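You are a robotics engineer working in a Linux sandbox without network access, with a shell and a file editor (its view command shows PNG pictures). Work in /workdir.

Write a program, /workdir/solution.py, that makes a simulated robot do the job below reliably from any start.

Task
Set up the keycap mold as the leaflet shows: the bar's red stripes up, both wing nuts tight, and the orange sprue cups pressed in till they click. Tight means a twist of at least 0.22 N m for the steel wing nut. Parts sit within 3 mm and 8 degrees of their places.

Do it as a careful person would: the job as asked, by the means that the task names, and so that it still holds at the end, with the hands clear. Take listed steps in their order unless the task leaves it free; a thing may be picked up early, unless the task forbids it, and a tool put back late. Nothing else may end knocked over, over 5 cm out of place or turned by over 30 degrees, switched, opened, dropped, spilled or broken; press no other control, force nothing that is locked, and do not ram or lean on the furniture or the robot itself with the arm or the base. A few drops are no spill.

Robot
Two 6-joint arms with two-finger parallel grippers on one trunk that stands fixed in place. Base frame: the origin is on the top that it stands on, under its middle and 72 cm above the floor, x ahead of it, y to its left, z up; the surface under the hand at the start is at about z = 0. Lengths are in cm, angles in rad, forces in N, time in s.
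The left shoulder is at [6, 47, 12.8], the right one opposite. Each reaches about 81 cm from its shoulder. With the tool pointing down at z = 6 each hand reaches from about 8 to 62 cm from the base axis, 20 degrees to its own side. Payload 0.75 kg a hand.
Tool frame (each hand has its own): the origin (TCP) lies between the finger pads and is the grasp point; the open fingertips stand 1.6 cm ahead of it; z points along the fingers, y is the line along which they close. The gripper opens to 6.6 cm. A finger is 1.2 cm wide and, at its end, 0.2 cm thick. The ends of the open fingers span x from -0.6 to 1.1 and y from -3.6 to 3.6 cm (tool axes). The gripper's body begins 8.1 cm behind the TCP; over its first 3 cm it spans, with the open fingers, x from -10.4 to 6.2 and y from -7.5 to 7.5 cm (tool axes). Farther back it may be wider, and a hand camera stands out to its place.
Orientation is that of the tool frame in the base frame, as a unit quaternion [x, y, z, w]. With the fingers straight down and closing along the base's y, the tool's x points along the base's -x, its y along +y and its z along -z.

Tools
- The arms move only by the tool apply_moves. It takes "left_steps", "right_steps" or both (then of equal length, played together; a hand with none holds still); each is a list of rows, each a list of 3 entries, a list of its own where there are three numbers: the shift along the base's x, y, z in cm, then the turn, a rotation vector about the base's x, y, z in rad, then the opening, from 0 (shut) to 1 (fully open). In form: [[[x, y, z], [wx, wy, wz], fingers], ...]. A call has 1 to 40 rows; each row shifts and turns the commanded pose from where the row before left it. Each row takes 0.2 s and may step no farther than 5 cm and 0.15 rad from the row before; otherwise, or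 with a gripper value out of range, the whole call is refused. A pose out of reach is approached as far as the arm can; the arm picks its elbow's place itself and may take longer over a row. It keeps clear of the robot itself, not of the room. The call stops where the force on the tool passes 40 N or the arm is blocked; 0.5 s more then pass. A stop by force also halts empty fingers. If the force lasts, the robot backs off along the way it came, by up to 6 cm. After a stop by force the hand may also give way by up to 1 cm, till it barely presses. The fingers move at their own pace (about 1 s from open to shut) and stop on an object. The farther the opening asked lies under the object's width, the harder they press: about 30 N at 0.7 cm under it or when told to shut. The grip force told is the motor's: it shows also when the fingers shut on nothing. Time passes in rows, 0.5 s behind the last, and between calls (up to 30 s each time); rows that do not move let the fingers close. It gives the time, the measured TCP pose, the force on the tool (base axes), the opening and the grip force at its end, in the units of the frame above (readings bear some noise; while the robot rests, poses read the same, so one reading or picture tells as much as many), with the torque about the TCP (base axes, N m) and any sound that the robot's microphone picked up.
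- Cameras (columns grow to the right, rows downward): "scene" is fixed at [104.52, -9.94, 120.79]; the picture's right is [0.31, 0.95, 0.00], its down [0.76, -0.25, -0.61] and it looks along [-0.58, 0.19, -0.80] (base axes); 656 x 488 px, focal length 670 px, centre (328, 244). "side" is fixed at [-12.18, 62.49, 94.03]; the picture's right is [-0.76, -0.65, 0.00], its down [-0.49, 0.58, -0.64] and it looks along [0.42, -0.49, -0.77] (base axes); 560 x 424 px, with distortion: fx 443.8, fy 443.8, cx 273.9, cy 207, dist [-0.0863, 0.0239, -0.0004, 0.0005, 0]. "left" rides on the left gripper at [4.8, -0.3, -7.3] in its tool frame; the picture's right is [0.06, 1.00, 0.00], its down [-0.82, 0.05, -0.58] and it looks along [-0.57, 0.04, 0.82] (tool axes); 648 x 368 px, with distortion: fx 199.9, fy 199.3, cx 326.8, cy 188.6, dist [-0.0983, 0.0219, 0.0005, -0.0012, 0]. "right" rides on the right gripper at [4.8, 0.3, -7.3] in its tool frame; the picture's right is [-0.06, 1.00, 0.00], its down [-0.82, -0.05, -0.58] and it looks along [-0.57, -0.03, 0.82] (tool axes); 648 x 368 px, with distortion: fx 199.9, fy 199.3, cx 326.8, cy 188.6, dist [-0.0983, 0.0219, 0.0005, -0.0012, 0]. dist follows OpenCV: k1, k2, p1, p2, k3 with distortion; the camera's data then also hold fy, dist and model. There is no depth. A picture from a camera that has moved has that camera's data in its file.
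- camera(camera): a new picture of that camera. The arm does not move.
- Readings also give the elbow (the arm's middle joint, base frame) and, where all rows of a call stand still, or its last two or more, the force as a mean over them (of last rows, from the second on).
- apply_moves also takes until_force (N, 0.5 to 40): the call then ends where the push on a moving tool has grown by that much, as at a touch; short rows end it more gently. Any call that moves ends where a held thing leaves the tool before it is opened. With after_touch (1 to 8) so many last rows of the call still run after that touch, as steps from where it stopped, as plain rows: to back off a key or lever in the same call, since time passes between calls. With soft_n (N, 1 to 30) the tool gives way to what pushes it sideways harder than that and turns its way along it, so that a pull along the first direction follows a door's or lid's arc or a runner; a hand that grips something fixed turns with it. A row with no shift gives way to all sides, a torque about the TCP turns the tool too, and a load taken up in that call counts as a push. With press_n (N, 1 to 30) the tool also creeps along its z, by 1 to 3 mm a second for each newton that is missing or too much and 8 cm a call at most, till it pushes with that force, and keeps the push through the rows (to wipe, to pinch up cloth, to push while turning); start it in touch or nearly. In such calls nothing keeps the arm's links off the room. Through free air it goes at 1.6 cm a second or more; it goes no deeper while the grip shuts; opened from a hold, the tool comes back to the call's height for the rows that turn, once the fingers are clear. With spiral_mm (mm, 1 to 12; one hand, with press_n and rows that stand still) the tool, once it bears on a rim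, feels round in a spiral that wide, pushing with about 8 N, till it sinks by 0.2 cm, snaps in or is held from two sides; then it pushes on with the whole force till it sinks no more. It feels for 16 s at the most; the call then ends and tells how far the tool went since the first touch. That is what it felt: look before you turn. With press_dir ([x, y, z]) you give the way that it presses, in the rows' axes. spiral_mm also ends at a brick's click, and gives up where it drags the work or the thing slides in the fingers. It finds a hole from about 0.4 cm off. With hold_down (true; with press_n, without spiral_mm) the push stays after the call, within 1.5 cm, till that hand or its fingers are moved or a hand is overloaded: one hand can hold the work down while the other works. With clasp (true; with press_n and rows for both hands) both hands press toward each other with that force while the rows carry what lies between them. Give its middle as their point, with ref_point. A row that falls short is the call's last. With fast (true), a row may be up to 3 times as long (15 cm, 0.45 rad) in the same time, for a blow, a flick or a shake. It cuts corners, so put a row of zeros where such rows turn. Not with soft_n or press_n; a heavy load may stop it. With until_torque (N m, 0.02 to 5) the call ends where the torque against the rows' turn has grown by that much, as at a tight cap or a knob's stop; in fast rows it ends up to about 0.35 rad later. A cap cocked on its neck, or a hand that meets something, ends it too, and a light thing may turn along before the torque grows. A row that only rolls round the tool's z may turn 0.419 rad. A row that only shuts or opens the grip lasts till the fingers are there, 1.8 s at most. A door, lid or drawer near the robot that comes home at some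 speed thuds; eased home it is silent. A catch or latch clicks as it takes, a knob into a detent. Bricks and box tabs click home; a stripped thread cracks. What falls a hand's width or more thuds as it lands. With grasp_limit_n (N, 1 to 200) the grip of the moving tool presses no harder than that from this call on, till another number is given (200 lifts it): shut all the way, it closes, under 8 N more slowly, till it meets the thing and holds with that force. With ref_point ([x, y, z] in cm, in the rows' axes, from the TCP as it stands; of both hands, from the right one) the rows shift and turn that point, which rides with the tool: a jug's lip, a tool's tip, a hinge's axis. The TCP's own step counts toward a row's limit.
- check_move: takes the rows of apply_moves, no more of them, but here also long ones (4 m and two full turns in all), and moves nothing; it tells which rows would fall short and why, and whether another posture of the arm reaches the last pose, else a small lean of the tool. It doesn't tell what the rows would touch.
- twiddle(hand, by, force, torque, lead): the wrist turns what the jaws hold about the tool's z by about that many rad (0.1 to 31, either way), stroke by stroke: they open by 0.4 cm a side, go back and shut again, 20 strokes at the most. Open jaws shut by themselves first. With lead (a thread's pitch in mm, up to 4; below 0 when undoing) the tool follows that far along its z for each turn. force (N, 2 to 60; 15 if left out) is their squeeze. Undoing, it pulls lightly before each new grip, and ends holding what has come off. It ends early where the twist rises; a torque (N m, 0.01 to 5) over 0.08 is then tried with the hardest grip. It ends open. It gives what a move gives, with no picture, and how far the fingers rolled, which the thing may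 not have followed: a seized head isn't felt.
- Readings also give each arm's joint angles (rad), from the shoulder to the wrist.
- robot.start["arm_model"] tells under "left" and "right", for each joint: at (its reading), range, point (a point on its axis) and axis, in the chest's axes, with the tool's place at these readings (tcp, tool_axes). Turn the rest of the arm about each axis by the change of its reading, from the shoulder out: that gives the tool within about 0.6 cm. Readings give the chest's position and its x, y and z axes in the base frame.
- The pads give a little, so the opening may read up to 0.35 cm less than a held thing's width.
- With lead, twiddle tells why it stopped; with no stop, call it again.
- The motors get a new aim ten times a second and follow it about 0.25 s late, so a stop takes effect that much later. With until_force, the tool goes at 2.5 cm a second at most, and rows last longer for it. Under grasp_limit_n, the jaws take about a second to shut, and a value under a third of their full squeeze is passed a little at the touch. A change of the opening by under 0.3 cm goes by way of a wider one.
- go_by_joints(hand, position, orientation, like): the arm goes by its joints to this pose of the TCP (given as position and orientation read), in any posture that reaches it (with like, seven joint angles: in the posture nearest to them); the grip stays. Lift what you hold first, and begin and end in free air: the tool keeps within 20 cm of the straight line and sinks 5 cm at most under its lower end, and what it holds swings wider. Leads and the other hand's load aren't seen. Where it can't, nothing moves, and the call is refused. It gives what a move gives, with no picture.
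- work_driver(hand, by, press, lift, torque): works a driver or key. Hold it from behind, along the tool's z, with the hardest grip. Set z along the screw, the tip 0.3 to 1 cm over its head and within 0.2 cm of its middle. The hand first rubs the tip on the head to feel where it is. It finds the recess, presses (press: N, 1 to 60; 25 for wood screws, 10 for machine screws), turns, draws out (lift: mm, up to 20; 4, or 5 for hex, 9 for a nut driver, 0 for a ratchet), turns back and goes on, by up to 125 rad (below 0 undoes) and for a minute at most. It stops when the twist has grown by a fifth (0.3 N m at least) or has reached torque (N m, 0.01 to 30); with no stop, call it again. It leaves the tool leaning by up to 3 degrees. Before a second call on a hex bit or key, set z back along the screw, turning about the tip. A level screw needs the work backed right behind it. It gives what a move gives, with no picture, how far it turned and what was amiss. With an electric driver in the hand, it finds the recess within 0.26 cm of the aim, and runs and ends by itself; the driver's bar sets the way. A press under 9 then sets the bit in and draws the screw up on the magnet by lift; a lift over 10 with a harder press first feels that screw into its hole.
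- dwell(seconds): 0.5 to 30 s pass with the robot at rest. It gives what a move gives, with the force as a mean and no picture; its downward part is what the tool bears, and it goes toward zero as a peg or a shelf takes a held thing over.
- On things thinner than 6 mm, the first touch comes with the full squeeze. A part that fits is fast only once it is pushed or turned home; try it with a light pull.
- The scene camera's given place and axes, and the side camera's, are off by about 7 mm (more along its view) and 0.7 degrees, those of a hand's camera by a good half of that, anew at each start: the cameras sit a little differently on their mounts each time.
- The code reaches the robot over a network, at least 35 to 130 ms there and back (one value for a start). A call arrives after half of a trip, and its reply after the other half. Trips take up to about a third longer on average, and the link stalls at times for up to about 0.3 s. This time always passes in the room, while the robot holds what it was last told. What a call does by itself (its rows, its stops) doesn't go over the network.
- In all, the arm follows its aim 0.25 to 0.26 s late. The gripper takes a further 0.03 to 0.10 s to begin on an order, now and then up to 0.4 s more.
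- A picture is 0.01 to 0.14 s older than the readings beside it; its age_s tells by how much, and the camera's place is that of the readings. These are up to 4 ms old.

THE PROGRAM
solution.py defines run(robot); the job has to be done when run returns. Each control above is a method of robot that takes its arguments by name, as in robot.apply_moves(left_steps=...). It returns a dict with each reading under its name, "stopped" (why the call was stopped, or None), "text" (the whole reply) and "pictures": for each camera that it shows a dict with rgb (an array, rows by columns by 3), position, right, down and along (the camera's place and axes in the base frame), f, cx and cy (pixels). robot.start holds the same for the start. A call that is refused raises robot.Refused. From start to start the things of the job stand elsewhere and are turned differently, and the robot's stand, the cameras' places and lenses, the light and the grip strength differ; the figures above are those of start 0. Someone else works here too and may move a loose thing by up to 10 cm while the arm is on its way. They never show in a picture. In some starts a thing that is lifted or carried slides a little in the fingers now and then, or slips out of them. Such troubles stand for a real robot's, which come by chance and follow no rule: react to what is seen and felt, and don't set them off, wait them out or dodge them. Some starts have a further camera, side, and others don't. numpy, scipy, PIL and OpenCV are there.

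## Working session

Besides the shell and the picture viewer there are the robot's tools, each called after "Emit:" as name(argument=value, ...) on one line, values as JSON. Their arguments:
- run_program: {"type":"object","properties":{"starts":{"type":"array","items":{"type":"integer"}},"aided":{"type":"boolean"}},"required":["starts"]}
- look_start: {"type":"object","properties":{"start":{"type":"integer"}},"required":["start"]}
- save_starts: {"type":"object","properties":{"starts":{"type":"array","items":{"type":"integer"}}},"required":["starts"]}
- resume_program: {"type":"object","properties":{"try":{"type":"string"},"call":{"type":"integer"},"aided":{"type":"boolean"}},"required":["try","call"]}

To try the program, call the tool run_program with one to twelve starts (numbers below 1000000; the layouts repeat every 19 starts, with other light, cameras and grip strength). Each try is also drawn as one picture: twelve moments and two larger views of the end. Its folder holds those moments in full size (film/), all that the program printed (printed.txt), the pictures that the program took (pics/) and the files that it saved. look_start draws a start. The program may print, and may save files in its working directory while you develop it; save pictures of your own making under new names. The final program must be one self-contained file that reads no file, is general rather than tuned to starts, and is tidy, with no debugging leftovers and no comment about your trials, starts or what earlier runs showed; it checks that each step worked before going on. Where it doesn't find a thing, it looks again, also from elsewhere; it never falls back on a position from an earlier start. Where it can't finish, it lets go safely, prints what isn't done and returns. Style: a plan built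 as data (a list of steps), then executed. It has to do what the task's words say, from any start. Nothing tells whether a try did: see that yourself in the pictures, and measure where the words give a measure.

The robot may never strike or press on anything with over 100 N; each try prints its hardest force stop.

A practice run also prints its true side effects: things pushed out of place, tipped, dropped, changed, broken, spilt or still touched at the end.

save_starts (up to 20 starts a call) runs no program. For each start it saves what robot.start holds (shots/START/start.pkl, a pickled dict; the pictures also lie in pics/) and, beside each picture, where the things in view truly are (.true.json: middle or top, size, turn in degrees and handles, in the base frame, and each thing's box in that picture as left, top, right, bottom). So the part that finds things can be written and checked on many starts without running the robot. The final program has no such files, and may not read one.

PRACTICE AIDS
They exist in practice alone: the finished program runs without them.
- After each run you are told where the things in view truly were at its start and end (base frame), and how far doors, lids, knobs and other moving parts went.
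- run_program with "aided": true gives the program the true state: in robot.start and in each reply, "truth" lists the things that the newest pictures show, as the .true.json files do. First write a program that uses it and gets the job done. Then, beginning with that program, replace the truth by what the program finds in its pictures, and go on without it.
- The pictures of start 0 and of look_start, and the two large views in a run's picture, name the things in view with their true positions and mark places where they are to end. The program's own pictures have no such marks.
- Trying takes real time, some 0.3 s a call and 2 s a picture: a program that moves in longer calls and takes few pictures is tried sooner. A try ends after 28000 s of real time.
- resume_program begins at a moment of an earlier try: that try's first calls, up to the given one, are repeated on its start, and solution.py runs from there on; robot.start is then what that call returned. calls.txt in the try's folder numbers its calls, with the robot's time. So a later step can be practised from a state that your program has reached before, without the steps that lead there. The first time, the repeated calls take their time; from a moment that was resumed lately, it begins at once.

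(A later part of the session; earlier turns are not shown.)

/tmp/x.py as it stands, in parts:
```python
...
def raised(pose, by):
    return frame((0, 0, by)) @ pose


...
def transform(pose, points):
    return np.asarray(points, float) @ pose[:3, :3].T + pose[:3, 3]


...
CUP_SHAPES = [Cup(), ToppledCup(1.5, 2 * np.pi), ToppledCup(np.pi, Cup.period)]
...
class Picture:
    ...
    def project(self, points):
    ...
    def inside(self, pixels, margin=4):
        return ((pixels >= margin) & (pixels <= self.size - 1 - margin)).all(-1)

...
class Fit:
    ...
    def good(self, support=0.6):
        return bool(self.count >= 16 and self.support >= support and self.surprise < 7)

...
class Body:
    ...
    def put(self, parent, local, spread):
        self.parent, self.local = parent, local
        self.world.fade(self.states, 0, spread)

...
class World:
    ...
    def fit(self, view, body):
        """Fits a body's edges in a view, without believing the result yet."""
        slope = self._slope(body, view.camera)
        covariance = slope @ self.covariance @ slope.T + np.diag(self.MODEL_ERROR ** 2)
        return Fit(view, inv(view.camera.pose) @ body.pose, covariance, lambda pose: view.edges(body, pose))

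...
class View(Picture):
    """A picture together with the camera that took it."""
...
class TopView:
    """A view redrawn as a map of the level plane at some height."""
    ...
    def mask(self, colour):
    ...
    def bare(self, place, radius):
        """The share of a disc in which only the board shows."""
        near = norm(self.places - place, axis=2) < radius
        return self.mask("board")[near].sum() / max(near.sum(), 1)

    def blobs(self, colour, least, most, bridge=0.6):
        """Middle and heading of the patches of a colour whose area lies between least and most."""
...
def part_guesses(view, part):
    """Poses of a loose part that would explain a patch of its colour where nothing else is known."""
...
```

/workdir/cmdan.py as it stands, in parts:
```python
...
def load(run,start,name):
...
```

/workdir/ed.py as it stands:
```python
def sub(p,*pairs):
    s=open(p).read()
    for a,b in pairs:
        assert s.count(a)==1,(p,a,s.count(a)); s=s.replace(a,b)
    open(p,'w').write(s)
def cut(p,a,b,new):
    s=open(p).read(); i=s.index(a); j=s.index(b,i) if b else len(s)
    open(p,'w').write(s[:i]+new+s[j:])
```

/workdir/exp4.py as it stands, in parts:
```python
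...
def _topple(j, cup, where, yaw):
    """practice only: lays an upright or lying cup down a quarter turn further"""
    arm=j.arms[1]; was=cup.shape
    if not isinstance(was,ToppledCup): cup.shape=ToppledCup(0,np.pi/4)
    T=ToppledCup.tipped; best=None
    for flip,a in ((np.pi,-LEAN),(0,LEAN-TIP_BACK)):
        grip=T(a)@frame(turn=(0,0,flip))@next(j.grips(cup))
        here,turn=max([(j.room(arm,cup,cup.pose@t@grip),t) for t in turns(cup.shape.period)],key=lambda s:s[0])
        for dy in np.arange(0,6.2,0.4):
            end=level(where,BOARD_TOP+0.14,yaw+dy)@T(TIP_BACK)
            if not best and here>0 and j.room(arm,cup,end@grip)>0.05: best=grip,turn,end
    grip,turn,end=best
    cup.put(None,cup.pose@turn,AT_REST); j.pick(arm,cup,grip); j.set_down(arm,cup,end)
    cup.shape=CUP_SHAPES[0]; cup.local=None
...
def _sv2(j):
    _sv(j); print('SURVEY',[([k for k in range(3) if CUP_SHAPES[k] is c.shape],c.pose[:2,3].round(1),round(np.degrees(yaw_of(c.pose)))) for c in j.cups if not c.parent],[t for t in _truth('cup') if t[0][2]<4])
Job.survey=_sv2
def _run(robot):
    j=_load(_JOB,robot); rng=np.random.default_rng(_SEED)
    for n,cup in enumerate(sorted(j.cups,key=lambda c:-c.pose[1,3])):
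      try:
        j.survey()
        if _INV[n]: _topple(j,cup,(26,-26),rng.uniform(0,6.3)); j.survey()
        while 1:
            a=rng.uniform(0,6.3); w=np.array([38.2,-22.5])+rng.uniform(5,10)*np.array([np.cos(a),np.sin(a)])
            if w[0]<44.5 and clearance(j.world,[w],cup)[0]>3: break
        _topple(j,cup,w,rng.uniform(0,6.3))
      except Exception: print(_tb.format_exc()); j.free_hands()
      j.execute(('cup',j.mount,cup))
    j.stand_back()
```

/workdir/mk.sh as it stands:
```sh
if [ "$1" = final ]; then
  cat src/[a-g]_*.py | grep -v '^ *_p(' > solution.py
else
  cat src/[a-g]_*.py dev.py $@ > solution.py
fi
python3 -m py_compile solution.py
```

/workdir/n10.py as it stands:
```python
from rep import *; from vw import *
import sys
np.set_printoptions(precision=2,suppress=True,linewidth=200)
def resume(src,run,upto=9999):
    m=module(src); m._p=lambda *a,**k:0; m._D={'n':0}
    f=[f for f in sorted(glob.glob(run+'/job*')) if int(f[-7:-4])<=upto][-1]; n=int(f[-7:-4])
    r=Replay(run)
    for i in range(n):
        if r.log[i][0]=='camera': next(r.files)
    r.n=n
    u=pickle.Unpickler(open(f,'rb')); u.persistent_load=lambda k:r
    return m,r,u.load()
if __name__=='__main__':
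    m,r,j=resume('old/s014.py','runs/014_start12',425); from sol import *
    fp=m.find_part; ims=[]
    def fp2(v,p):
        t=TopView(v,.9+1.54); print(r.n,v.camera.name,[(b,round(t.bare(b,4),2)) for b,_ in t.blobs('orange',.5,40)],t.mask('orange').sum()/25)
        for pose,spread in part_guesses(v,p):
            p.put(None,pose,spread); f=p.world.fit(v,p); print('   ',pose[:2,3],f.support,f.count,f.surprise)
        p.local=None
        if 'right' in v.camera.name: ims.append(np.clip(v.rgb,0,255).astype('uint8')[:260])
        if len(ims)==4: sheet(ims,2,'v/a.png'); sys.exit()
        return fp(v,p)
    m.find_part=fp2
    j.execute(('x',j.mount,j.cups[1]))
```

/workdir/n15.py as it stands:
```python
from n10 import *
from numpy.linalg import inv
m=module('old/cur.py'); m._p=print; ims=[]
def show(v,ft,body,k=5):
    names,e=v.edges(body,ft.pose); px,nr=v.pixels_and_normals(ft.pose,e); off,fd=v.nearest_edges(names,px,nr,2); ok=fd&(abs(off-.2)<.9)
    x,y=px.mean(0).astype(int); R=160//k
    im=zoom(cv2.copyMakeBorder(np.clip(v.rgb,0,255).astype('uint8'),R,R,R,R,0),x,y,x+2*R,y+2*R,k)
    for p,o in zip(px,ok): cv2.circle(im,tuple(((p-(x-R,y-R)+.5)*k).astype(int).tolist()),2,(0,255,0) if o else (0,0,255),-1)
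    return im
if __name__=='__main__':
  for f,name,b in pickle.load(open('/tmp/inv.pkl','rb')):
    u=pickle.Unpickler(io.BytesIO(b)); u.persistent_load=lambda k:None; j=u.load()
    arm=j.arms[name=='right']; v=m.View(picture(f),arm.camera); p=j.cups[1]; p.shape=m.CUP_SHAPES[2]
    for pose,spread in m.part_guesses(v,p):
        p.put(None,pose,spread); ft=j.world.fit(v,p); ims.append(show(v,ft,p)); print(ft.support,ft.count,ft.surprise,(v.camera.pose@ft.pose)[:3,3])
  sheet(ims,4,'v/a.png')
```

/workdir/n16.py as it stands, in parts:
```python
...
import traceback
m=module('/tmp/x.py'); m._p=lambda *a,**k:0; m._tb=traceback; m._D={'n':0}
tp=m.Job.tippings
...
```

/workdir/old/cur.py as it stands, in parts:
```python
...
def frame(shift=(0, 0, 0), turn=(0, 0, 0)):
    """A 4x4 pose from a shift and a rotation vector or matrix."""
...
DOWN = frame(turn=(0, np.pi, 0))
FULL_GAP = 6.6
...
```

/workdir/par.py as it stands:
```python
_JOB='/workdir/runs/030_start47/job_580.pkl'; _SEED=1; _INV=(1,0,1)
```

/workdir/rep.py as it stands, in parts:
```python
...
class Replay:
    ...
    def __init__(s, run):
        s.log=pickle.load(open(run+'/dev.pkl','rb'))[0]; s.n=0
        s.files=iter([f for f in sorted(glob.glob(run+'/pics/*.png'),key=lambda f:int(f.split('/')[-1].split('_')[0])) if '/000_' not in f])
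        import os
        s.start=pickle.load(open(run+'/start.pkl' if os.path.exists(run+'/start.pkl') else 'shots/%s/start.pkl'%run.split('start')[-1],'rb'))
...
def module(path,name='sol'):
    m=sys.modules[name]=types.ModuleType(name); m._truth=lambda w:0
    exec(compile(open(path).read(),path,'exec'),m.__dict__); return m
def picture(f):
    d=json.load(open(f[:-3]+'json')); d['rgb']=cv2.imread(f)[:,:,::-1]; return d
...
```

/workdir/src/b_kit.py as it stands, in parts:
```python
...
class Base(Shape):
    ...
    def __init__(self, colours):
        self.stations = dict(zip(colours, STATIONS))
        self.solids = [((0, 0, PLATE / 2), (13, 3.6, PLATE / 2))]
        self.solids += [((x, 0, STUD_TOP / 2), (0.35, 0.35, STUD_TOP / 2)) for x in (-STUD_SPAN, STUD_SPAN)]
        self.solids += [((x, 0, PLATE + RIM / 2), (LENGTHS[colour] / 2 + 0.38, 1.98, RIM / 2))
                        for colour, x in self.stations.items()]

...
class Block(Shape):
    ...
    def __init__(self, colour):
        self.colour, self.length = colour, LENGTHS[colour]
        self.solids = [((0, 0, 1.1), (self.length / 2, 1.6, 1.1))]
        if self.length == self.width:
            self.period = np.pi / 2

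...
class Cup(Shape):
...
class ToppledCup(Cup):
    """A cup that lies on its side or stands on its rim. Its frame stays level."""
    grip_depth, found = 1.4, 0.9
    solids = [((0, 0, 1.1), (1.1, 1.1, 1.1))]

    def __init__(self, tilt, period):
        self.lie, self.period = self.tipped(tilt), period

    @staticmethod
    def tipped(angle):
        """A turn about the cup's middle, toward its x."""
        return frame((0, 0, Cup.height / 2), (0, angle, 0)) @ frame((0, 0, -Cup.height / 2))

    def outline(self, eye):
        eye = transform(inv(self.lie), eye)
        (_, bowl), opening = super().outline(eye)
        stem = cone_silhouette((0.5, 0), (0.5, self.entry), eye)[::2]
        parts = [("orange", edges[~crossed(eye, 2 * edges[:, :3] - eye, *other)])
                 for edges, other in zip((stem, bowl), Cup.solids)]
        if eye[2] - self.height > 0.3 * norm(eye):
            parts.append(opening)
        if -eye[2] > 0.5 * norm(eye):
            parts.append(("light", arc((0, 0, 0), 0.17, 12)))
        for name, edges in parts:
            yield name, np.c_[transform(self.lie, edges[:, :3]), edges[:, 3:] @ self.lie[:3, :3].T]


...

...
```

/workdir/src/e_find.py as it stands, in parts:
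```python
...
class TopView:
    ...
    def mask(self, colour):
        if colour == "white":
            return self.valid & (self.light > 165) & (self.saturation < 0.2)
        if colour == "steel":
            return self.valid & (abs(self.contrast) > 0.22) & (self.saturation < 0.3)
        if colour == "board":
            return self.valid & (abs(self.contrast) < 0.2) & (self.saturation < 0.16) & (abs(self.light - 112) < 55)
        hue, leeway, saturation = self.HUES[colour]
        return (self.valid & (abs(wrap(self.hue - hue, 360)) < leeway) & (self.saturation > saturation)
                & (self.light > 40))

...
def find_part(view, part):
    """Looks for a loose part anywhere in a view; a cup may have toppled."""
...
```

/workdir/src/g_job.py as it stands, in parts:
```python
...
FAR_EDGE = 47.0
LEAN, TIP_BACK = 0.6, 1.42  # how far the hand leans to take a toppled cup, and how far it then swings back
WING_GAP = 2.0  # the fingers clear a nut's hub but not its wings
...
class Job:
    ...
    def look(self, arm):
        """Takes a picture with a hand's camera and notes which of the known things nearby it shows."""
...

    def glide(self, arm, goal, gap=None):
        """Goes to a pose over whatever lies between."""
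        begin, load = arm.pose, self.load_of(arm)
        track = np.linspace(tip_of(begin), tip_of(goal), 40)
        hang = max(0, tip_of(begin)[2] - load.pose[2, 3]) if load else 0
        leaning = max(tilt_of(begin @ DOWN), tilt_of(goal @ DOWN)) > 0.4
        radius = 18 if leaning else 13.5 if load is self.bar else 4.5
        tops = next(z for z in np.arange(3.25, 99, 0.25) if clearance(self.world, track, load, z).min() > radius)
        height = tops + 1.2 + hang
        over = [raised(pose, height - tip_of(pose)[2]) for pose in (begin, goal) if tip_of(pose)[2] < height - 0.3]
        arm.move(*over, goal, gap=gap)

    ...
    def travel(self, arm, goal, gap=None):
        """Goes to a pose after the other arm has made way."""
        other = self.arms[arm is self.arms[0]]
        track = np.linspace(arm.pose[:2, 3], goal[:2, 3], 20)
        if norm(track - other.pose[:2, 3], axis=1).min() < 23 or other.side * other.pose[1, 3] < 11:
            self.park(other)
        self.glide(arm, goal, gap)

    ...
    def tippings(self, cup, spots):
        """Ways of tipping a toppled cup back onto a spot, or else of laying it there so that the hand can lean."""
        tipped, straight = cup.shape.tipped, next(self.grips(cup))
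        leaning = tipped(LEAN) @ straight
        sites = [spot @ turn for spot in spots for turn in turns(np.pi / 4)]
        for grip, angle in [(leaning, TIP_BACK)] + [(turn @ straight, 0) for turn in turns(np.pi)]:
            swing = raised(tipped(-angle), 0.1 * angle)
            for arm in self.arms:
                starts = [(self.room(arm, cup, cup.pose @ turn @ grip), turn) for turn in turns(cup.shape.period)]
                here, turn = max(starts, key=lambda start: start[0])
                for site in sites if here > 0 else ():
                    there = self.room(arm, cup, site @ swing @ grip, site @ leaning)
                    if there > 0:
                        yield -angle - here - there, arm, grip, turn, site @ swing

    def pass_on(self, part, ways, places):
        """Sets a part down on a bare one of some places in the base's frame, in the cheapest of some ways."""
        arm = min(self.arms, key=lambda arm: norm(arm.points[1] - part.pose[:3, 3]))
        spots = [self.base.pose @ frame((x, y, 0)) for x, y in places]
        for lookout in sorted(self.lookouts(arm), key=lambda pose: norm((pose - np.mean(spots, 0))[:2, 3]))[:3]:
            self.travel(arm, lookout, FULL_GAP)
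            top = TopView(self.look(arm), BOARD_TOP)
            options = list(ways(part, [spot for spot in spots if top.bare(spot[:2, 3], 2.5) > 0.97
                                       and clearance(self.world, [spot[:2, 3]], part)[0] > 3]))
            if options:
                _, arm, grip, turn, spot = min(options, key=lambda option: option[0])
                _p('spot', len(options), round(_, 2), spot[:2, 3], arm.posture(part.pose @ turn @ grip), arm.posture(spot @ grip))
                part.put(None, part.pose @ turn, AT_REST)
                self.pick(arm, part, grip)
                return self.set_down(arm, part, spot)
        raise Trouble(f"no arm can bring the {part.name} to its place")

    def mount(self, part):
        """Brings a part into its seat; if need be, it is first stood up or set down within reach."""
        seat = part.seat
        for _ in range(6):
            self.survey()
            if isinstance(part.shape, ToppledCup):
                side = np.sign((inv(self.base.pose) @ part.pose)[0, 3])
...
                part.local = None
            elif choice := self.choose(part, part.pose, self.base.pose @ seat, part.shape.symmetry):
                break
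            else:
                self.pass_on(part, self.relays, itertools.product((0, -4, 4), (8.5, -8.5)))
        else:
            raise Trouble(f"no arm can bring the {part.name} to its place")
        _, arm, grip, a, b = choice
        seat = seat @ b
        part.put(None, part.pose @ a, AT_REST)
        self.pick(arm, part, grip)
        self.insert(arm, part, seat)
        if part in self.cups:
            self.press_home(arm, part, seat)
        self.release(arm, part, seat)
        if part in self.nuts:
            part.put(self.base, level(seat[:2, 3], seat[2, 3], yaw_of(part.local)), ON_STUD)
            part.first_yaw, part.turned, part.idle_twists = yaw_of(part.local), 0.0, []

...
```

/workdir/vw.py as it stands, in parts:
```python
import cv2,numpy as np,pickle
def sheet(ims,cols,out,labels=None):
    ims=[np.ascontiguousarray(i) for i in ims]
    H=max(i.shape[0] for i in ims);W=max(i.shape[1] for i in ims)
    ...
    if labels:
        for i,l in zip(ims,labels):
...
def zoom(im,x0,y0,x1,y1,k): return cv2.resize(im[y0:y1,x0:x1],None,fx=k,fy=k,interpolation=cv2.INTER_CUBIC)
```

```bash
cd /workdir; python3 - <<'E'
from ed import *
sub('src/b_kit.py',("CUP_SHAPES = [Cup(), ToppledCup(1.4, 2 * np.pi), ToppledCup(np.pi, Cup.period)]","CUP_SHAPES = [Cup(), ToppledCup(0.86), ToppledCup(1.38), ToppledCup(np.pi, Cup.period)]"),
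('''    def __init__(self, tilt, period):
        self.lie, self.period = self.tipped(tilt), period''','''    def __init__(self, tilt, period=2 * np.pi):
        self.tilt, self.lie, self.period = tilt, self.tipped(tilt), period'''),
("A cup that lies on its side or stands on its rim.","A cup that leans on its stem, lies on its side or stands on its rim."))
sub('src/g_job.py',('''        leaning = tipped(LEAN) @ straight
''','''        back = min(cup.shape.tilt, SWING)
        leaning = tipped(0.42 * back) @ straight  # the palm leaves less room on this side than on the other
'''),("[(leaning, TIP_BACK)]","[(leaning, back)]"),("raised(tipped(-angle), 0.1 * angle)","raised(tipped(-angle), 0.2 * (0 < angle < cup.shape.tilt))"),
("LEAN, TIP_BACK = 0.6, 1.42  # how far the hand leans to take a toppled cup, and how far it then swings back","SWING = 1.42  # how far the hand can tip a cup between taking it and setting it down"))
E
sed -i '1a LEAN,TIP_BACK=0.6,1.42' exp4.py; cat src/[a-g]_*.py > old/cur.py
cat old/s033.py exp4.py par.py > /tmp/x.py; cat > n17.py <<'E'
from n10 import *
import traceback
m=module('/tmp/x.py'); m._p=lambda *a,**k:0; m._tb=traceback; m._D={'n':0}; m._truth=lambda w:[]
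def ld(p,r):
    u=pickle.Unpickler(open(p,'rb')); u.persistent_load=lambda k:r; return u.load()
m._load=ld; out=[]; look=m.Job.look; r=Replay(sys.argv[1])
class P(pickle.Pickler):
    def persistent_id(s,o): return 'robot' if isinstance(o,Replay) else None
def l2(s,arm):
    v=look(s,arm); b=io.BytesIO(); P(b).dump(s); out.append((r.n,r.file,arm.name,b.getvalue(),[t for t in r.log[r.n-1][2].get('truth',[]) if 'cup' in t['name']])); return v
m.Job.look=l2
try:
    with contextlib.redirect_stdout(io.StringIO()): m._run(r)
except Exception as e: print(repr(e))
print(r.n,len(out)); pickle.dump(out,open(sys.argv[1]+'/looks2.pkl','wb'))
E
ls runs/033_start47/pics | head -4; python3 n17.py runs/033_start47; cat > n18.py <<'E'
from n15 import *
ims=[]; tops=[]
for n,f,name,b,tr in sum([pickle.load(open(a+'/looks2.pkl','rb')) for a in sys.argv[1:]],[]):
    u=pickle.Unpickler(io.BytesIO(b)); u.persistent_load=lambda k:None; j=u.load()
    arm=j.arms[name=='right']
    if arm.pose[2,3]<14: continue
    v=m.View(picture(f),arm.camera); p=[c for c in j.cups if not c.parent][0]
    for c in j.cups:
        if not c.parent: c.local=None
    if n in (17,232,240):
        t=m.TopView(v,.9); tops+=[np.clip(v.rgb,0,255).astype('uint8')[:280,:560],np.dstack([t.light*t.valid,t.light*t.valid+60*t.mask('board'),t.light*t.valid]).clip(0,255).astype('uint8')]
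    res={}
    for k,sh in enumerate(m.CUP_SHAPES):
        p.shape=sh
        for pose,spread in m.part_guesses(v,p):
            key=[t['tilt'] for t in tr if np.linalg.norm(pose[:2,3]-t['centre'][:2])<2.5]
            if key==[0]: continue
            p.put(None,pose,spread); ft=j.world.fit(v,p); key=str(key)+' d%.0f'%np.linalg.norm(ft.guess[:3,3])
            res.setdefault(key,[0]*4)[k]=max(res.get(key,[0]*4)[k],round(100*float(ft.support*ft.good(0))))
    if res: print(n,name[0],res)
sheet(tops,2,'v/a.png')
E
python3 n18.py runs/033_start47
```

```text
632_left.json
632_left.png
634_right.json
634_right.png
End('diverged at 8')
8 3Traceback (most recent call last):
  File "/workdir/n18.py", line 21, in <module>
    sheet(tops,2,'v/a.png')
    ~~~~~^^^^^^^^^^^^^^^^^^
  File "/workdir/vw.py", line 4, in sheet
    H=max(i.shape[0] for i in ims);W=max(i.shape[1] for i in ims)
ValueError: max() iterable argument is empty
```

View /workdir/v/a.png

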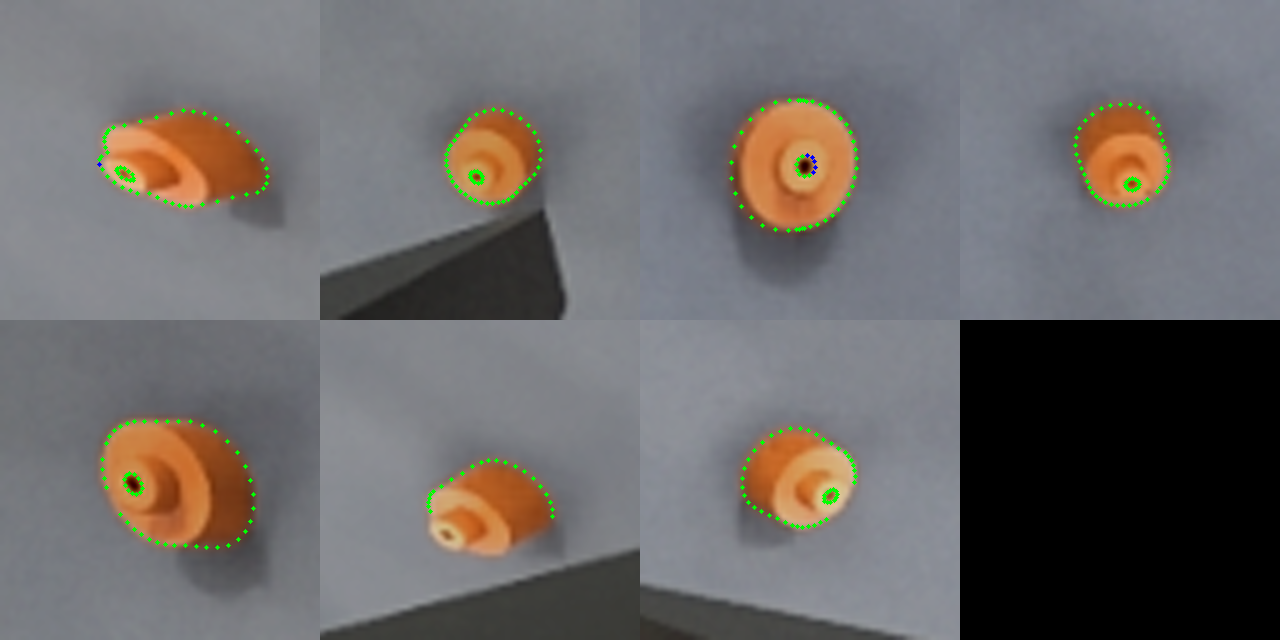

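```bash
cd /workdir; python3 - <<'E'
from ed import *
sub('rep.py',("if '/000_' not in f])","if '/000_' not in f][-sum(l[0]=='camera' for l in s.log):])"))
E
python3 n17.py runs/033_start47; python3 n18.py runs/033_start47
```

```text
276 114
15 l {'[79] d47': [42, 65, 98, 42]}
17 r {'[79] d25': [57, 82, 99, 72]}
21 r {'[79] d31': [53, 69, 100, 47]}
79 l {'[79] d34': [48, 60, 100, 40]}
88 r {'[79] d33': [55, 85, 100, 59]}
105 l {'[79] d46': [37, 82, 96, 50]}
115 r {'[79] d29': [66, 77, 98, 63]}
117 r {'[79] d29': [72, 72, 100, 63]}
167 l {'[79] d47': [46, 59, 83, 44]}
169 r {'[79] d31': [42, 77, 93, 51]}
177 r {'[79] d25': [49, 76, 94, 56]}
190 l {'[180] d47': [60, 67, 89, 100]}
192 r {'[180] d29': [70, 72, 77, 94]}
209 l {'[49] d44': [45, 69, 74, 40]}
211 r {'[49] d30': [48, 100, 61, 54]}
227 l {'[49] d38': [40, 96, 83, 47]}
230 r {'[49] d32': [52, 98, 98, 58]}
232 r {'[49] d25': [58, 100, 60, 69]}
238 l {'[49] d44': [37, 93, 95, 45]}
246 l {'[49] d44': [43, 93, 96, 47]}
248 r {'[49] d25': [63, 98, 63, 70]}
252 r {'[49] d30': [44, 100, 66, 56]}
258 l {'[49] d44': [45, 96, 95, 40]}
260 r {'[49] d25': [54, 98, 71, 69]}
266 l {'[49] d44': [43, 96, 95, 55]}
268 r {'[49] d25': [57, 100, 65, 74]}
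272 r {'[49] d30': [42, 100, 63, 52]}
```

View /workdir/v/a.png

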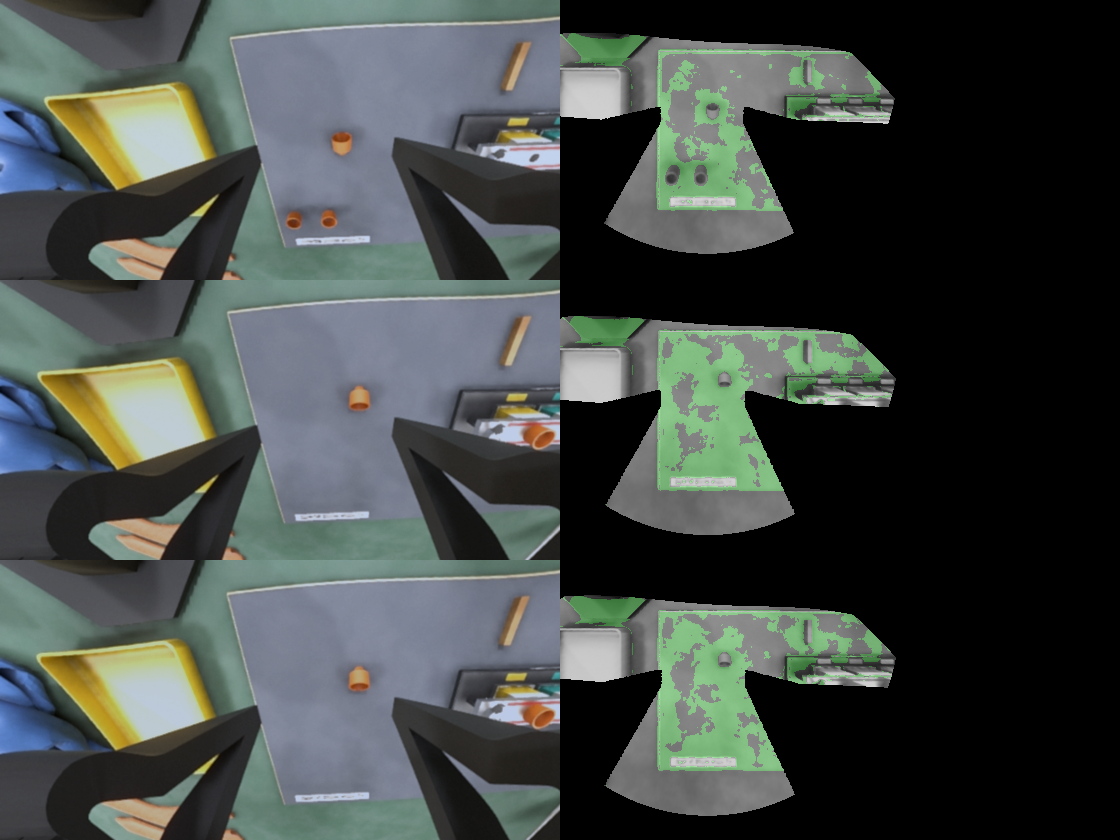

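```bash
cd /workdir; cat > n19.py <<'E'
from n15 import *
import types
seen=set(); rows=[]
for run in sorted(glob.glob('runs/0*'),reverse=True):
    s=run.split('start')[1]
    fs=[f for f in sorted(glob.glob(run+'/pics/0[01]*.png')) if '/000_' not in f]
    if s in seen or len(fs)<4: continue
    seen.add(s)
    for f in fs:
        d=picture(f)
        if d['position'][2]<21: continue
        p=m.Picture(d); pts=np.array([(x,y,.9) for x in np.arange(16,36,2.) for y in np.arange(-34,36,2.) if abs(y)>14 or x>32])
        c=m.transform(inv(p.given_pose),pts); px=p.project(c); ok=p.inside(px)&(px[:,1]<140)&(np.linalg.norm(c,axis=1)<42)
        col=cv2.blur(p.rgb,(3,3))[px[ok,1].astype(int),px[ok,0].astype(int)]; md=np.median(col,0)
        ch=col/col.mean(1,keepdims=True); dev=abs(ch-md/md.mean()).max(1); sat=np.ptp(col,axis=1)/col.max(1)
        rows.append((int(s),np.ptp(md)/md.max(),np.percentile(sat,80),*(md/md.mean()),md.mean(),np.percentile(dev,80),*np.percentile(col.mean(1),[5,85])))
rows=np.array(rows); print(len(seen),len(rows)); print(np.percentile(rows,[0,2,25,50,75,98,100],axis=0)); print(rows[np.argsort(-rows[:,1])[:8]])
E
python3 n19.py; python3 - <<'E'
import glob,cv2
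from vw import *
fs=sorted(glob.glob('/workdir/runs/0[13][045]_*/pics/000_scene.png'))
sheet([cv2.resize(cv2.imread(f)[180:480,20:620,::-1],(150,75),interpolation=cv2.INTER_AREA) for f in fs],7,'/workdir/v/a.png')
E
```

```text
53 328
[[  0.     0.01   0.03   0.9    0.96   0.99 108.01   0.01  67.04 124.38]
 [  1.     0.03   0.05   0.92   0.97   1.01 115.41   0.01  77.33 127.34]
 [ 13.     0.06   0.08   0.95   0.99   1.03 124.39   0.02  89.04 133.75]
 [ 27.     0.08   0.1    0.96   0.99   1.05 127.75   0.03  97.93 138.71]
 [ 40.25   0.11   0.13   0.97   1.     1.06 131.37   0.05 105.68 145.02]
 [ 52.     0.17   0.18   0.99   1.02   1.11 136.81   0.12 117.13 187.15]
 [ 53.     0.2    0.25   0.99   1.03   1.13 140.71   0.2  125.64 229.1 ]]
[[ 51.     0.2    0.21   0.9    0.96   1.13 128.58   0.02 106.93 139.35]
 [ 23.     0.2    0.2    0.9    0.97   1.13 132.38   0.01 100.31 138.53]
 [ 26.     0.18   0.19   0.91   0.98   1.11 132.53   0.01  99.26 139.46]
 [ 44.     0.18   0.19   0.92   0.97   1.12 127.3    0.01 113.56 132.63]
 [  2.     0.18   0.18   0.92   0.97   1.11 129.04   0.01 100.53 134.45]
 [ 47.     0.17   0.18   0.92   0.97   1.11 132.96   0.01 105.54 144.41]
 [  1.     0.17   0.18   0.92   0.98   1.1  132.54   0.02 103.5  137.99]
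 [ 23.     0.17   0.18   0.92   0.97   1.11 131.99   0.01 112.15 138.98]]
```

View /workdir/v/a.png

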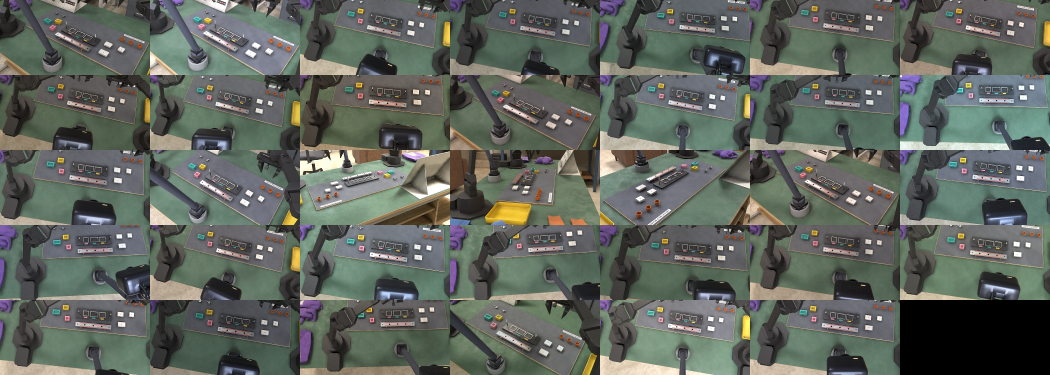

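```bash
cd /workdir; python3 - <<'E'
from ed import *
sub('src/e_find.py',('''            return self.valid & (abs(self.contrast) < 0.2) & (self.saturation < 0.16) & (abs(self.light - 112) < 55)
''','''            grey = self.saturation < np.where(abs(self.hue - 230) < 45, 0.3, 0.16)  # it is rather bluish
            return self.valid & grey & (abs(self.contrast) < 0.2) & (abs(self.light - 112) < 55)
'''))
sub('src/b_kit.py',("grip_depth, found = 1.4, 0.9","grip_depth, found = 1.4, 0.87"))
sub('src/g_job.py',('''                side = np.sign((inv(self.base.pose) @ part.pose)[0, 3])
                self.pass_on(part, self.tippings, itertools.product(side * np.array((20, 25, 30)), (-8, -3, 2, 7)))
                part.local = None
''','''                self.tip_back(part)
'''),
('''        arm = min(self.arms, key=lambda arm: norm(arm.points[1] - part.pose[:3, 3]))
        spots''','''        arm = self.nearest_arm(part)
        spots'''),
('''    def glide(self''','''    def nearest_arm(self, part):
        return min(self.arms, key=lambda arm: norm(arm.points[1] - part.pose[:3, 3]))

    def glide(self'''),
('''    def mount(self''','''    def tip_back(self, cup):
        """Looks closely at a cup that seems toppled, and tips it back as far as the hand can."""
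        arm, side = self.nearest_arm(cup), np.sign((inv(self.base.pose) @ cup.pose)[0, 3])
        self.travel(arm, frame(cup.pose[:3, 3] + (0, 0, 12)) @ DOWN, FULL_GAP)
        find_part(self.look(arm), cup)
        if cup.known and isinstance(cup.shape, ToppledCup):
            self.pass_on(cup, self.tippings, itertools.product(side * np.array((20, 25, 30)), (-8, -3, 2, 7)))
            cup.local = None

    def mount(self'''))
sub('exp4.py',("range(3) if","range(4) if"),("    for flip,a in ((np.pi,-LEAN),(0,LEAN-TIP_BACK)):","    for flip,a in ((np.pi,-LEAN),(0,LEAN-TIP_BACK)):\n        a*=by/TIP_BACK"),("yaw):","yaw, by=TIP_BACK):"),("@T(TIP_BACK)","@T(by)"),
("if _INV[n]: _topple(j,cup,(26,-26),rng.uniform(0,6.3))","if _INV[n]==1: _topple(j,cup,(26,-26),2.6)"),("_topple(j,cup,w,rng.uniform(0,6.3))","_topple(j,cup,w,rng.uniform(0,6.3),0.8 if _INV[n]==2 else TIP_BACK)"),("    grip,turn,end=best\n","    if not best: cup.shape=was; return print('no topple')\n    grip,turn,end=best\n"))
E
cat src/[a-g]_*.py > old/cur.py; python3 n18.py runs/033_start47 | sed -n 4,12p
echo "_JOB='/workdir/runs/030_start47/job_580.pkl'; _SEED=2; _INV=(2,1,1)" > par.py; sh mk.sh exp4.py par.py; cat src/[a-g]_*.py > old/s034.py
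cat > cl.sh <<'E'
sed -E 's/ (base|bar|..bl|co..bl|winu.):[0-9]+//g; s/np.float64|array//g; s/^(   spot [^(]*).*/\1/; s/spcu//g; s/sprue cup //' runs/$1/printed.txt | grep -vE 'look .$|   (press|down|held|miss) |^ *$' | cut -c1-200 | tr '\n' '|' | sed -E 's/ +/ /g; s/\|(SURVEY|==|Try|Trace)/\n\1/g; s/ t[0-9]+\] look//g; s/[][(),]//g'
E
```

```text
73 r {'[79] d26': [45, 77, 100, 42]}
79 l {'[79] d34': [48, 60, 100, 40]}
88 r {'[79] d33': [55, 85, 100, 59]}
105 l {'[79] d46': [37, 82, 96, 50]}
115 r {'[79] d29': [66, 77, 98, 63]}
117 r {'[79] d29': [72, 72, 100, 63]}
167 l {'[79] d47': [46, 59, 83, 44]}
169 r {'[79] d31': [42, 77, 93, 51]}
177 r {'[79] d25': [49, 76, 94, 56]}
```

Emit:
resume_program(try="030_start47", call=580, aided=true)

```text
start 47: the program ran to its end; ended at 1432 s after 525 calls; force stops 0; side effects: none; picture: runs/034_start47/film.png
truly, at the start (base frame, cm): pink mold block middle [22.2, 20.5, 2.0], turned -86.0 degrees; small mold core middle [29.7, -25.5, 1.7], turned -93.0 degrees; teal mold block middle [26.2, 29.0, 2.0], turned -89.0 degrees; large mold core middle [21.7, -18.5, 1.7], turned -89.0 degrees; yellow mold block middle [30.2, 22.5, 2.0], turned -87.0 degrees; medium mold core middle [29.2, -17.5, 1.7], turned -91.0 degrees; mold clamp bar middle [18.7, 1.5, 2.3], turned -90.0 degrees; steel wing nut middle [38.2, 24.5, 1.9], turned -90.0 degrees; steel wing nut middle [38.2, 31.5, 1.9], turned -90.0 degrees; sprue cup middle [38.2, -22.5, 2.0], turned -90.0 degrees; sprue cup middle [38.2, -27.8, 2.0], turned -90.0 degrees; sprue cup middle [38.2, -33.1, 2.0], turned -90.0 degrees; mold clamp base middle [27.2, 1.5, 4.3], turned -90.0 degrees; keycap mold board middle [30.7, 1.5, 1.0],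 turned -90.0 degrees; yellow tray middle [27.2, -50.5, 1.5], turned -90.0 degrees; keycap mold leaflet middle [58.2, 43.5, 13.3], turned -90.0 degrees
truly, at the end (base frame, cm): pink mold block middle [27.2, 7.5, 3.2], turned -90.0 degrees; small mold core middle [27.2, 7.5, 4.5], turned -90.0 degrees; teal mold block middle [27.2, 1.6, 3.2], turned -90.0 degrees; large mold core middle [27.2, 1.5, 4.5], turned -90.0 degrees; yellow mold block middle [27.2, -4.5, 3.2], turned -90.0 degrees; medium mold core middle [27.2, -4.6, 4.5], turned -90.0 degrees; mold clamp bar middle [27.2, 1.5, 5.7], turned -90.0 degrees; steel wing nut middle [27.3, 12.7, 7.0], turned 122.0 degrees; steel wing nut middle [27.2, -9.7, 7.0], turned -168.0 degrees; sprue cup middle [27.2, 1.5, 6.5], turned 146.0 degrees; sprue cup middle [34.8, -28.7, 2.0], turned 41.0 degrees; sprue cup middle [27.2, 7.5, 6.5], turned 61.0 degrees; yellow tray middle [27.2, -50.5, 1.5], turned -90.0 degrees; keycap mold leaflet middle [58.2, 43.5, 13.3], turned -90.0 degrees; mold clamp base middle [27.2, 1.5, 4.3], turned -90.0 degrees; keycap mold board middle [30.7, 1.5, 1.0], turned -90.0 degrees
                                                                                                                                                                                                                                                                                                                                                                                                                                                                                                                                                                                                                                                                                                                                                                                                                                                                                                                                                                                                                                                                                                                                                                                                                                                            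                                                                                                                                                                                                                                                                                                                                                                                                                                                                                                                                                                                                                                                                                                                                                                                                                                                                                                                                                                                                                                                                                                                                                                                                                                                                                                                              real 1339
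```

```bash
cd /workdir; sh cl.sh 034_start47
```

```text
SURVEY   37.3 -27.9 157   37.4 -22.6 -161   37.3 -33.2 164 | pick 2 right 19.0| 2 r 1:98 2:97 3:86| 4 r 1:100 2:97 3:92| 6 r 1:100 2:97 3:83| 8 r 1:100 2:97 3:92| 11 r! 2:96| 15 r 2:97
== STEP cup call 15
SURVEY   37.4 -27.9 157 1  37.9 -16.  -69   37.3 -33.2 160 38.6 -16.0 2.0 92.0 49 38.2 -27.8 2.0 -90.0 0 38.2 -33.1 2.0 -90.0 0| 21 r 1:71 2:98| spot 133 -1.8  34.981 -24.155 | pick 2 right 21.0| 25 r 1:100 2:94 3:88| 27 r 1:75 2:92| 30 r 1:100 2:79| 34 r 1:92 2:100 3:100| 42 r 1:100 3:100
SURVEY   37.4 -27.9 156 0  34.3 -23.4 -165   37.3 -33.1 160 35.1 -23.4 2.0 119.0 0 38.2 -27.8 2.0 -90.0 0 38.2 -33.1 2.0 -90.0 0| pick 2 right 0.0| 44 r 1:100 2:100 3:100| 46 r 1:100 2:95| 48 r 1:100 2:92| 51 r 2:88| 53 r 2:85| 55 r 2:88| 57 r 2:90| 59 r 2:93| >> 60 apply_moves {'heard': 'snap'}| 63 r 2:66| left  0.006 -0.008 -0.098 0.002 0.011 0.  -0.1
SURVEY   37.4 -27.8 156   37.3 -33.1 160 38.2 -27.8 2.0 -90.0 0 38.2 -33.1 2.0 -90.0 0| pick 1 right 34.0| 65 r 1:100 3:96| 67 r 1:100 3:95| 70 r 1:75 3:74| 74 r 1:89 3:85
SURVEY 2  25.9 -25.6 144   37.3 -33.1 160 26.6 -25.5 2.0 -77.0 79 38.2 -33.1 2.0 -90.0 0| pick 1 right 47.0| 79 r 1:88| 81 r 1:76| 84 r 1:78 3:96| 88 r 1:43! 3:100
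== STEP cup call 88| 96 r 3:95
SURVEY 3  37.8 -28.3 103   37.4 -33.1 160 38.6 -28.4 2.0 35.0 180 38.2 -33.1 2.0 -90.0 0| 105 r 1:100 3:90| 113 r 3:100
SURVEY 3  37.8 -28.2 100   37.4 -33.1 161 38.6 -28.4 2.0 35.0 180 38.2 -33.1 2.0 -90.0 0| 122 r 1:100 3:100| spot 119 -2.42  35.209 -29.272 | pick 1 right 34.0| 126 r 1:92 3:100| 128 r 1:72 3:98| 131 r 1:76| 135 r 1:40! 3:100| 143 r 3:100
SURVEY 2  34.1 -28.8 -51   37.4 -33.1 161 34.8 -28.7 2.0 41.0 79 38.2 -33.1 2.0 -90.0 0| 154 r 1:93 3:100
SURVEY 2  34.1 -28.8 -50   37.4 -33.1 162 34.8 -28.7 2.0 41.0 79 38.2 -33.1 2.0 -90.0 0| 158 r 1:97 3:100
SURVEY 2  34.1 -28.7 -49   37.4 -33.1 162 34.8 -28.7 2.0 41.0 79 38.2 -33.1 2.0 -90.0 0| 162 r 1:93 3:100
SURVEY 2  34.1 -28.7 -52   37.4 -33.1 162 34.8 -28.7 2.0 41.0 79 38.2 -33.1 2.0 -90.0 0| 181 r 1:97 3:100
Trying to cup: no arm can bring the 1 to its place| 191 r 3:100
SURVEY 2  34.1 -28.8 -52   37.5 -33.  162 34.8 -28.7 2.0 41.0 79 38.2 -33.1 2.0 -90.0 0| 202 r 1:93 3:100
SURVEY 2  34.2 -28.7 -47   37.5 -33.  162 34.8 -28.7 2.0 41.0 79 38.2 -33.1 2.0 -90.0 0| 206 r 1:97 3:92| 214 r 3:100
SURVEY 2  34.1 -28.7 -52   37.5 -33.  162 34.8 -28.7 2.0 41.0 79 38.2 -33.1 2.0 -90.0 0| 225 r 1:93 3:86
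SURVEY 2  34.2 -28.7 -48   37.5 -33.  162 34.8 -28.7 2.0 41.0 79 38.2 -33.1 2.0 -90.0 0| 229 r 1:88 3:98| 237 r 3:96
SURVEY 2  34.2 -28.8 -52   37.5 -33.  162 34.8 -28.7 2.0 41.0 79 38.2 -33.1 2.0 -90.0 0| 248 r 1:90 3:89
SURVEY 2  34.2 -28.7 -47   37.5 -33.  162 34.8 -28.7 2.0 41.0 79 38.2 -33.1 2.0 -90.0 0| 252 r 1:95 3:98
Trying to cup: no arm can bring the 1 to its place
SURVEY 2  34.2 -28.8 -49   37.5 -33.  162 34.8 -28.7 2.0 41.0 79 38.2 -33.1 2.0 -90.0 0| 258 r 1:93 3:100
SURVEY 2  34.2 -28.7 -49   37.5 -33.  162 34.8 -28.7 2.0 41.0 79 38.2 -33.1 2.0 -90.0 0| 262 r 1:90 3:90
SURVEY 2  34.1 -28.7 -49   37.5 -33.  162 34.8 -28.7 2.0 41.0 79 38.2 -33.1 2.0 -90.0 0| 266 r 1:93 3:86
SURVEY 2  34.2 -28.6 -50   37.5 -33.  162 34.8 -28.7 2.0 41.0 79 38.2 -33.1 2.0 -90.0 0| 270 r 1:97 3:100
SURVEY 2  34.2 -28.7 -48   37.5 -33.  162 34.8 -28.7 2.0 41.0 79 38.2 -33.1 2.0 -90.0 0| 274 r 1:100 3:100
SURVEY 2  34.2 -28.7 -52   37.5 -33.  162 34.8 -28.7 2.0 41.0 79 38.2 -33.1 2.0 -90.0 0| 293 r 1:88 3:87
Trying to cup: no arm can bring the 1 to its place
SURVEY 2  34.1 -28.6 -49   37.5 -33.  162 34.8 -28.7 2.0 41.0 79 38.2 -33.1 2.0 -90.0 0| 299 r 1:93 3:89
SURVEY 2  34.2 -28.7 -49   37.5 -33.  162 34.8 -28.7 2.0 41.0 79 38.2 -33.1 2.0 -90.0 0| 303 r 1:95 3:98
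SURVEY 2  34.1 -28.6 -50   37.5 -33.  162 34.8 -28.7 2.0 41.0 79 38.2 -33.1 2.0 -90.0 0| 307 r 1:90 3:95
SURVEY 2  34.1 -28.6 -49   37.5 -33.  162 34.8 -28.7 2.0 41.0 79 38.2 -33.1 2.0 -90.0 0| 311 r 1:95 3:98
SURVEY 2  34.1 -28.6 -50   37.5 -33.  162 34.8 -28.7 2.0 41.0 79 38.2 -33.1 2.0 -90.0 0| 315 r 1:97 3:95
SURVEY 2  34.2 -28.7 -51   37.5 -33.  162 34.8 -28.7 2.0 41.0 79 38.2 -33.1 2.0 -90.0 0| 334 r 1:90 3:95
Trying to cup: no arm can bring the 1 to its place| 344 r 3:92
SURVEY 2  34.2 -28.7 -52   37.5 -33.  162 34.8 -28.7 2.0 41.0 79 38.2 -33.1 2.0 -90.0 0| 355 r 1:93 3:96
SURVEY 2  34.2 -28.7 -51   37.5 -33.  162 34.8 -28.7 2.0 41.0 79 38.2 -33.1 2.0 -90.0 0| 374 r 1:90 3:81
SURVEY 2  34.2 -28.7 -49   37.5 -33.  163 34.8 -28.7 2.0 41.0 79 38.2 -33.1 2.0 -90.0 0| 378 r 1:95 3:100
SURVEY 2  34.2 -28.6 -49   37.5 -33.  163 34.8 -28.7 2.0 41.0 79 38.2 -33.1 2.0 -90.0 0| 382 r 1:95 3:100
SURVEY 2  34.2 -28.6 -48   37.5 -33.  163 34.8 -28.7 2.0 41.0 79 38.2 -33.1 2.0 -90.0 0| 386 r 1:95 3:100| 394 r 3:98
SURVEY 2  34.2 -28.7 -52   37.5 -33.  163 34.8 -28.7 2.0 41.0 79 38.2 -33.1 2.0 -90.0 0| 405 r 1:90 3:98
Trying to cup: no arm can bring the 1 to its place| 413 r 3:100
SURVEY 2  34.2 -28.7 -51   37.5 -33.  163 34.8 -28.7 2.0 41.0 79 38.2 -33.1 2.0 -90.0 0| pick 3 right 34.0| 424 r 1:90 3:100| 426 r 1:89 3:100| 429 r 3:83| 433 r 1:100 3:87
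SURVEY 2  34.1 -28.6 -51 2  26.  -25.6 143 34.8 -28.7 2.0 41.0 79 26.6 -25.6 2.0 88.0 79| pick 3 right 34.0| 437 r 1:97 3:90| 439 r 1:95 3:81| 442 r 3:93| 446 r 3:47!
== STEP cup call 446
SURVEY 2  34.1 -28.7 -51 3  36.8 -14.5 176 34.8 -28.7 2.0 41.0 79 37.4 -14.6 2.0 84.0 180| 452 r 1:100 3:100| spot 105 -2.35  30.601 -23.385 | pick 3 right 34.0| 456 r 3:92| 458 r 3:74| 460 r 3:75| 463 r 1:86 3:75| 467 r 1:89 3:26!
SURVEY 2  34.1 -28.7 -51 2  28.4 -23.3 -28 34.8 -28.7 2.0 41.0 79 29.0 -23.5 2.0 59.0 49| 473 r 1:97 3:44!| spot 121 -1.86  35.104 -23.987 | pick 3 right 21.0| 477 r 1:94 3:95| 479 r 1:100 3:87| 482 r 3:100| 486 r 1:86 3:100| 494 r 1:91
SURVEY 2  34.2 -28.7 -51 0  34.5 -23.2 -169 34.8 -28.7 2.0 41.0 79 35.1 -23.3 2.0 25.0 0| pick 3 right 16.0| 496 r 1:90 3:100| 498 r 1:87 3:100| 500 r 1:87 3:100| 502 r 1:82 3:100| 504 r 1:85 3:100| 506 r 1:86 3:100| 508 r 1:81 3:100| 512 r 2:83 3:93| 514 r 2:88 3:90| 516 r 2:88 3:88| 518 r 2:85 3:86| >> 520 apply_moves {'heard': 'snap'}| 523 r 2:88 3:75| left  0.008 0.009 -0.058 0.007 0.006 0.  -0.06| |
```

```bash
cd /workdir; cat old/s034.py exp4.py par.py > /tmp/x.py; sed -i 's/^    v=look(s,arm); b=io/    if r.n>int(sys.argv[2]): raise End()\n    v=look(s,arm); b=io/' n17.py; python3 n17.py runs/034_start47 160; cat > n20.py <<'E'
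from n15 import *
ims=[]
for n,f,name,b,tr in pickle.load(open(sys.argv[1]+'/looks2.pkl','rb')):
    if str(n) not in sys.argv[2:]: continue
    u=pickle.Unpickler(io.BytesIO(b)); u.persistent_load=lambda k:None; j=u.load()
    arm=j.arms[name=='right']; v=m.View(picture(f),arm.camera); p=j.cups[0]; p.shape=m.CUP_SHAPES[2]
    t=m.TopView(v,.9+1.54); print(n,[(b,round(t.bare(b,4),2)) for b,_ in t.blobs('orange',.5,40)],len(list(m.part_guesses(v,p))))
    ims+=[np.clip(v.rgb,0,255).astype('uint8')[:200,150:500],zoom(np.dstack([t.light*t.valid+150*t.mask('orange'),t.light*t.valid+60*t.mask('board'),t.light*t.valid]).clip(0,255).astype('uint8'),50,100,225,200,2)]
    k=(np.linalg.norm(t.places-(34.1,-28.7),axis=2)<.8); print(np.percentile(t.saturation[k],[10,50,90]),np.percentile(t.hue[k],[10,50,90]))
sheet(ims,4,'v/a.png')
E
python3 n20.py runs/034_start47 139 143 154 158
```

```text
End()
161 69
139 [(array([27.7 ,  4.25]), np.float64(0.24))] 0
[0.02 0.03 0.04] [ 36.48  57.02 163.13]
143 [(array([ 37.55, -33.15]), np.float64(0.68))] 0
[0.2  0.31 0.49] [28.65 36.86 48.79]
154 [(array([ 34.8, -28.4]), np.float64(0.89)), (array([ 37.56, -33.12]), np.float64(0.74))] 0
[0.28 0.38 0.51] [26.38 31.24 34.72]
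158 [(array([ 37.54, -33.16]), np.float64(0.74))] 0
[0.22 0.34 0.48] [29.37 37.62 45.62]
```

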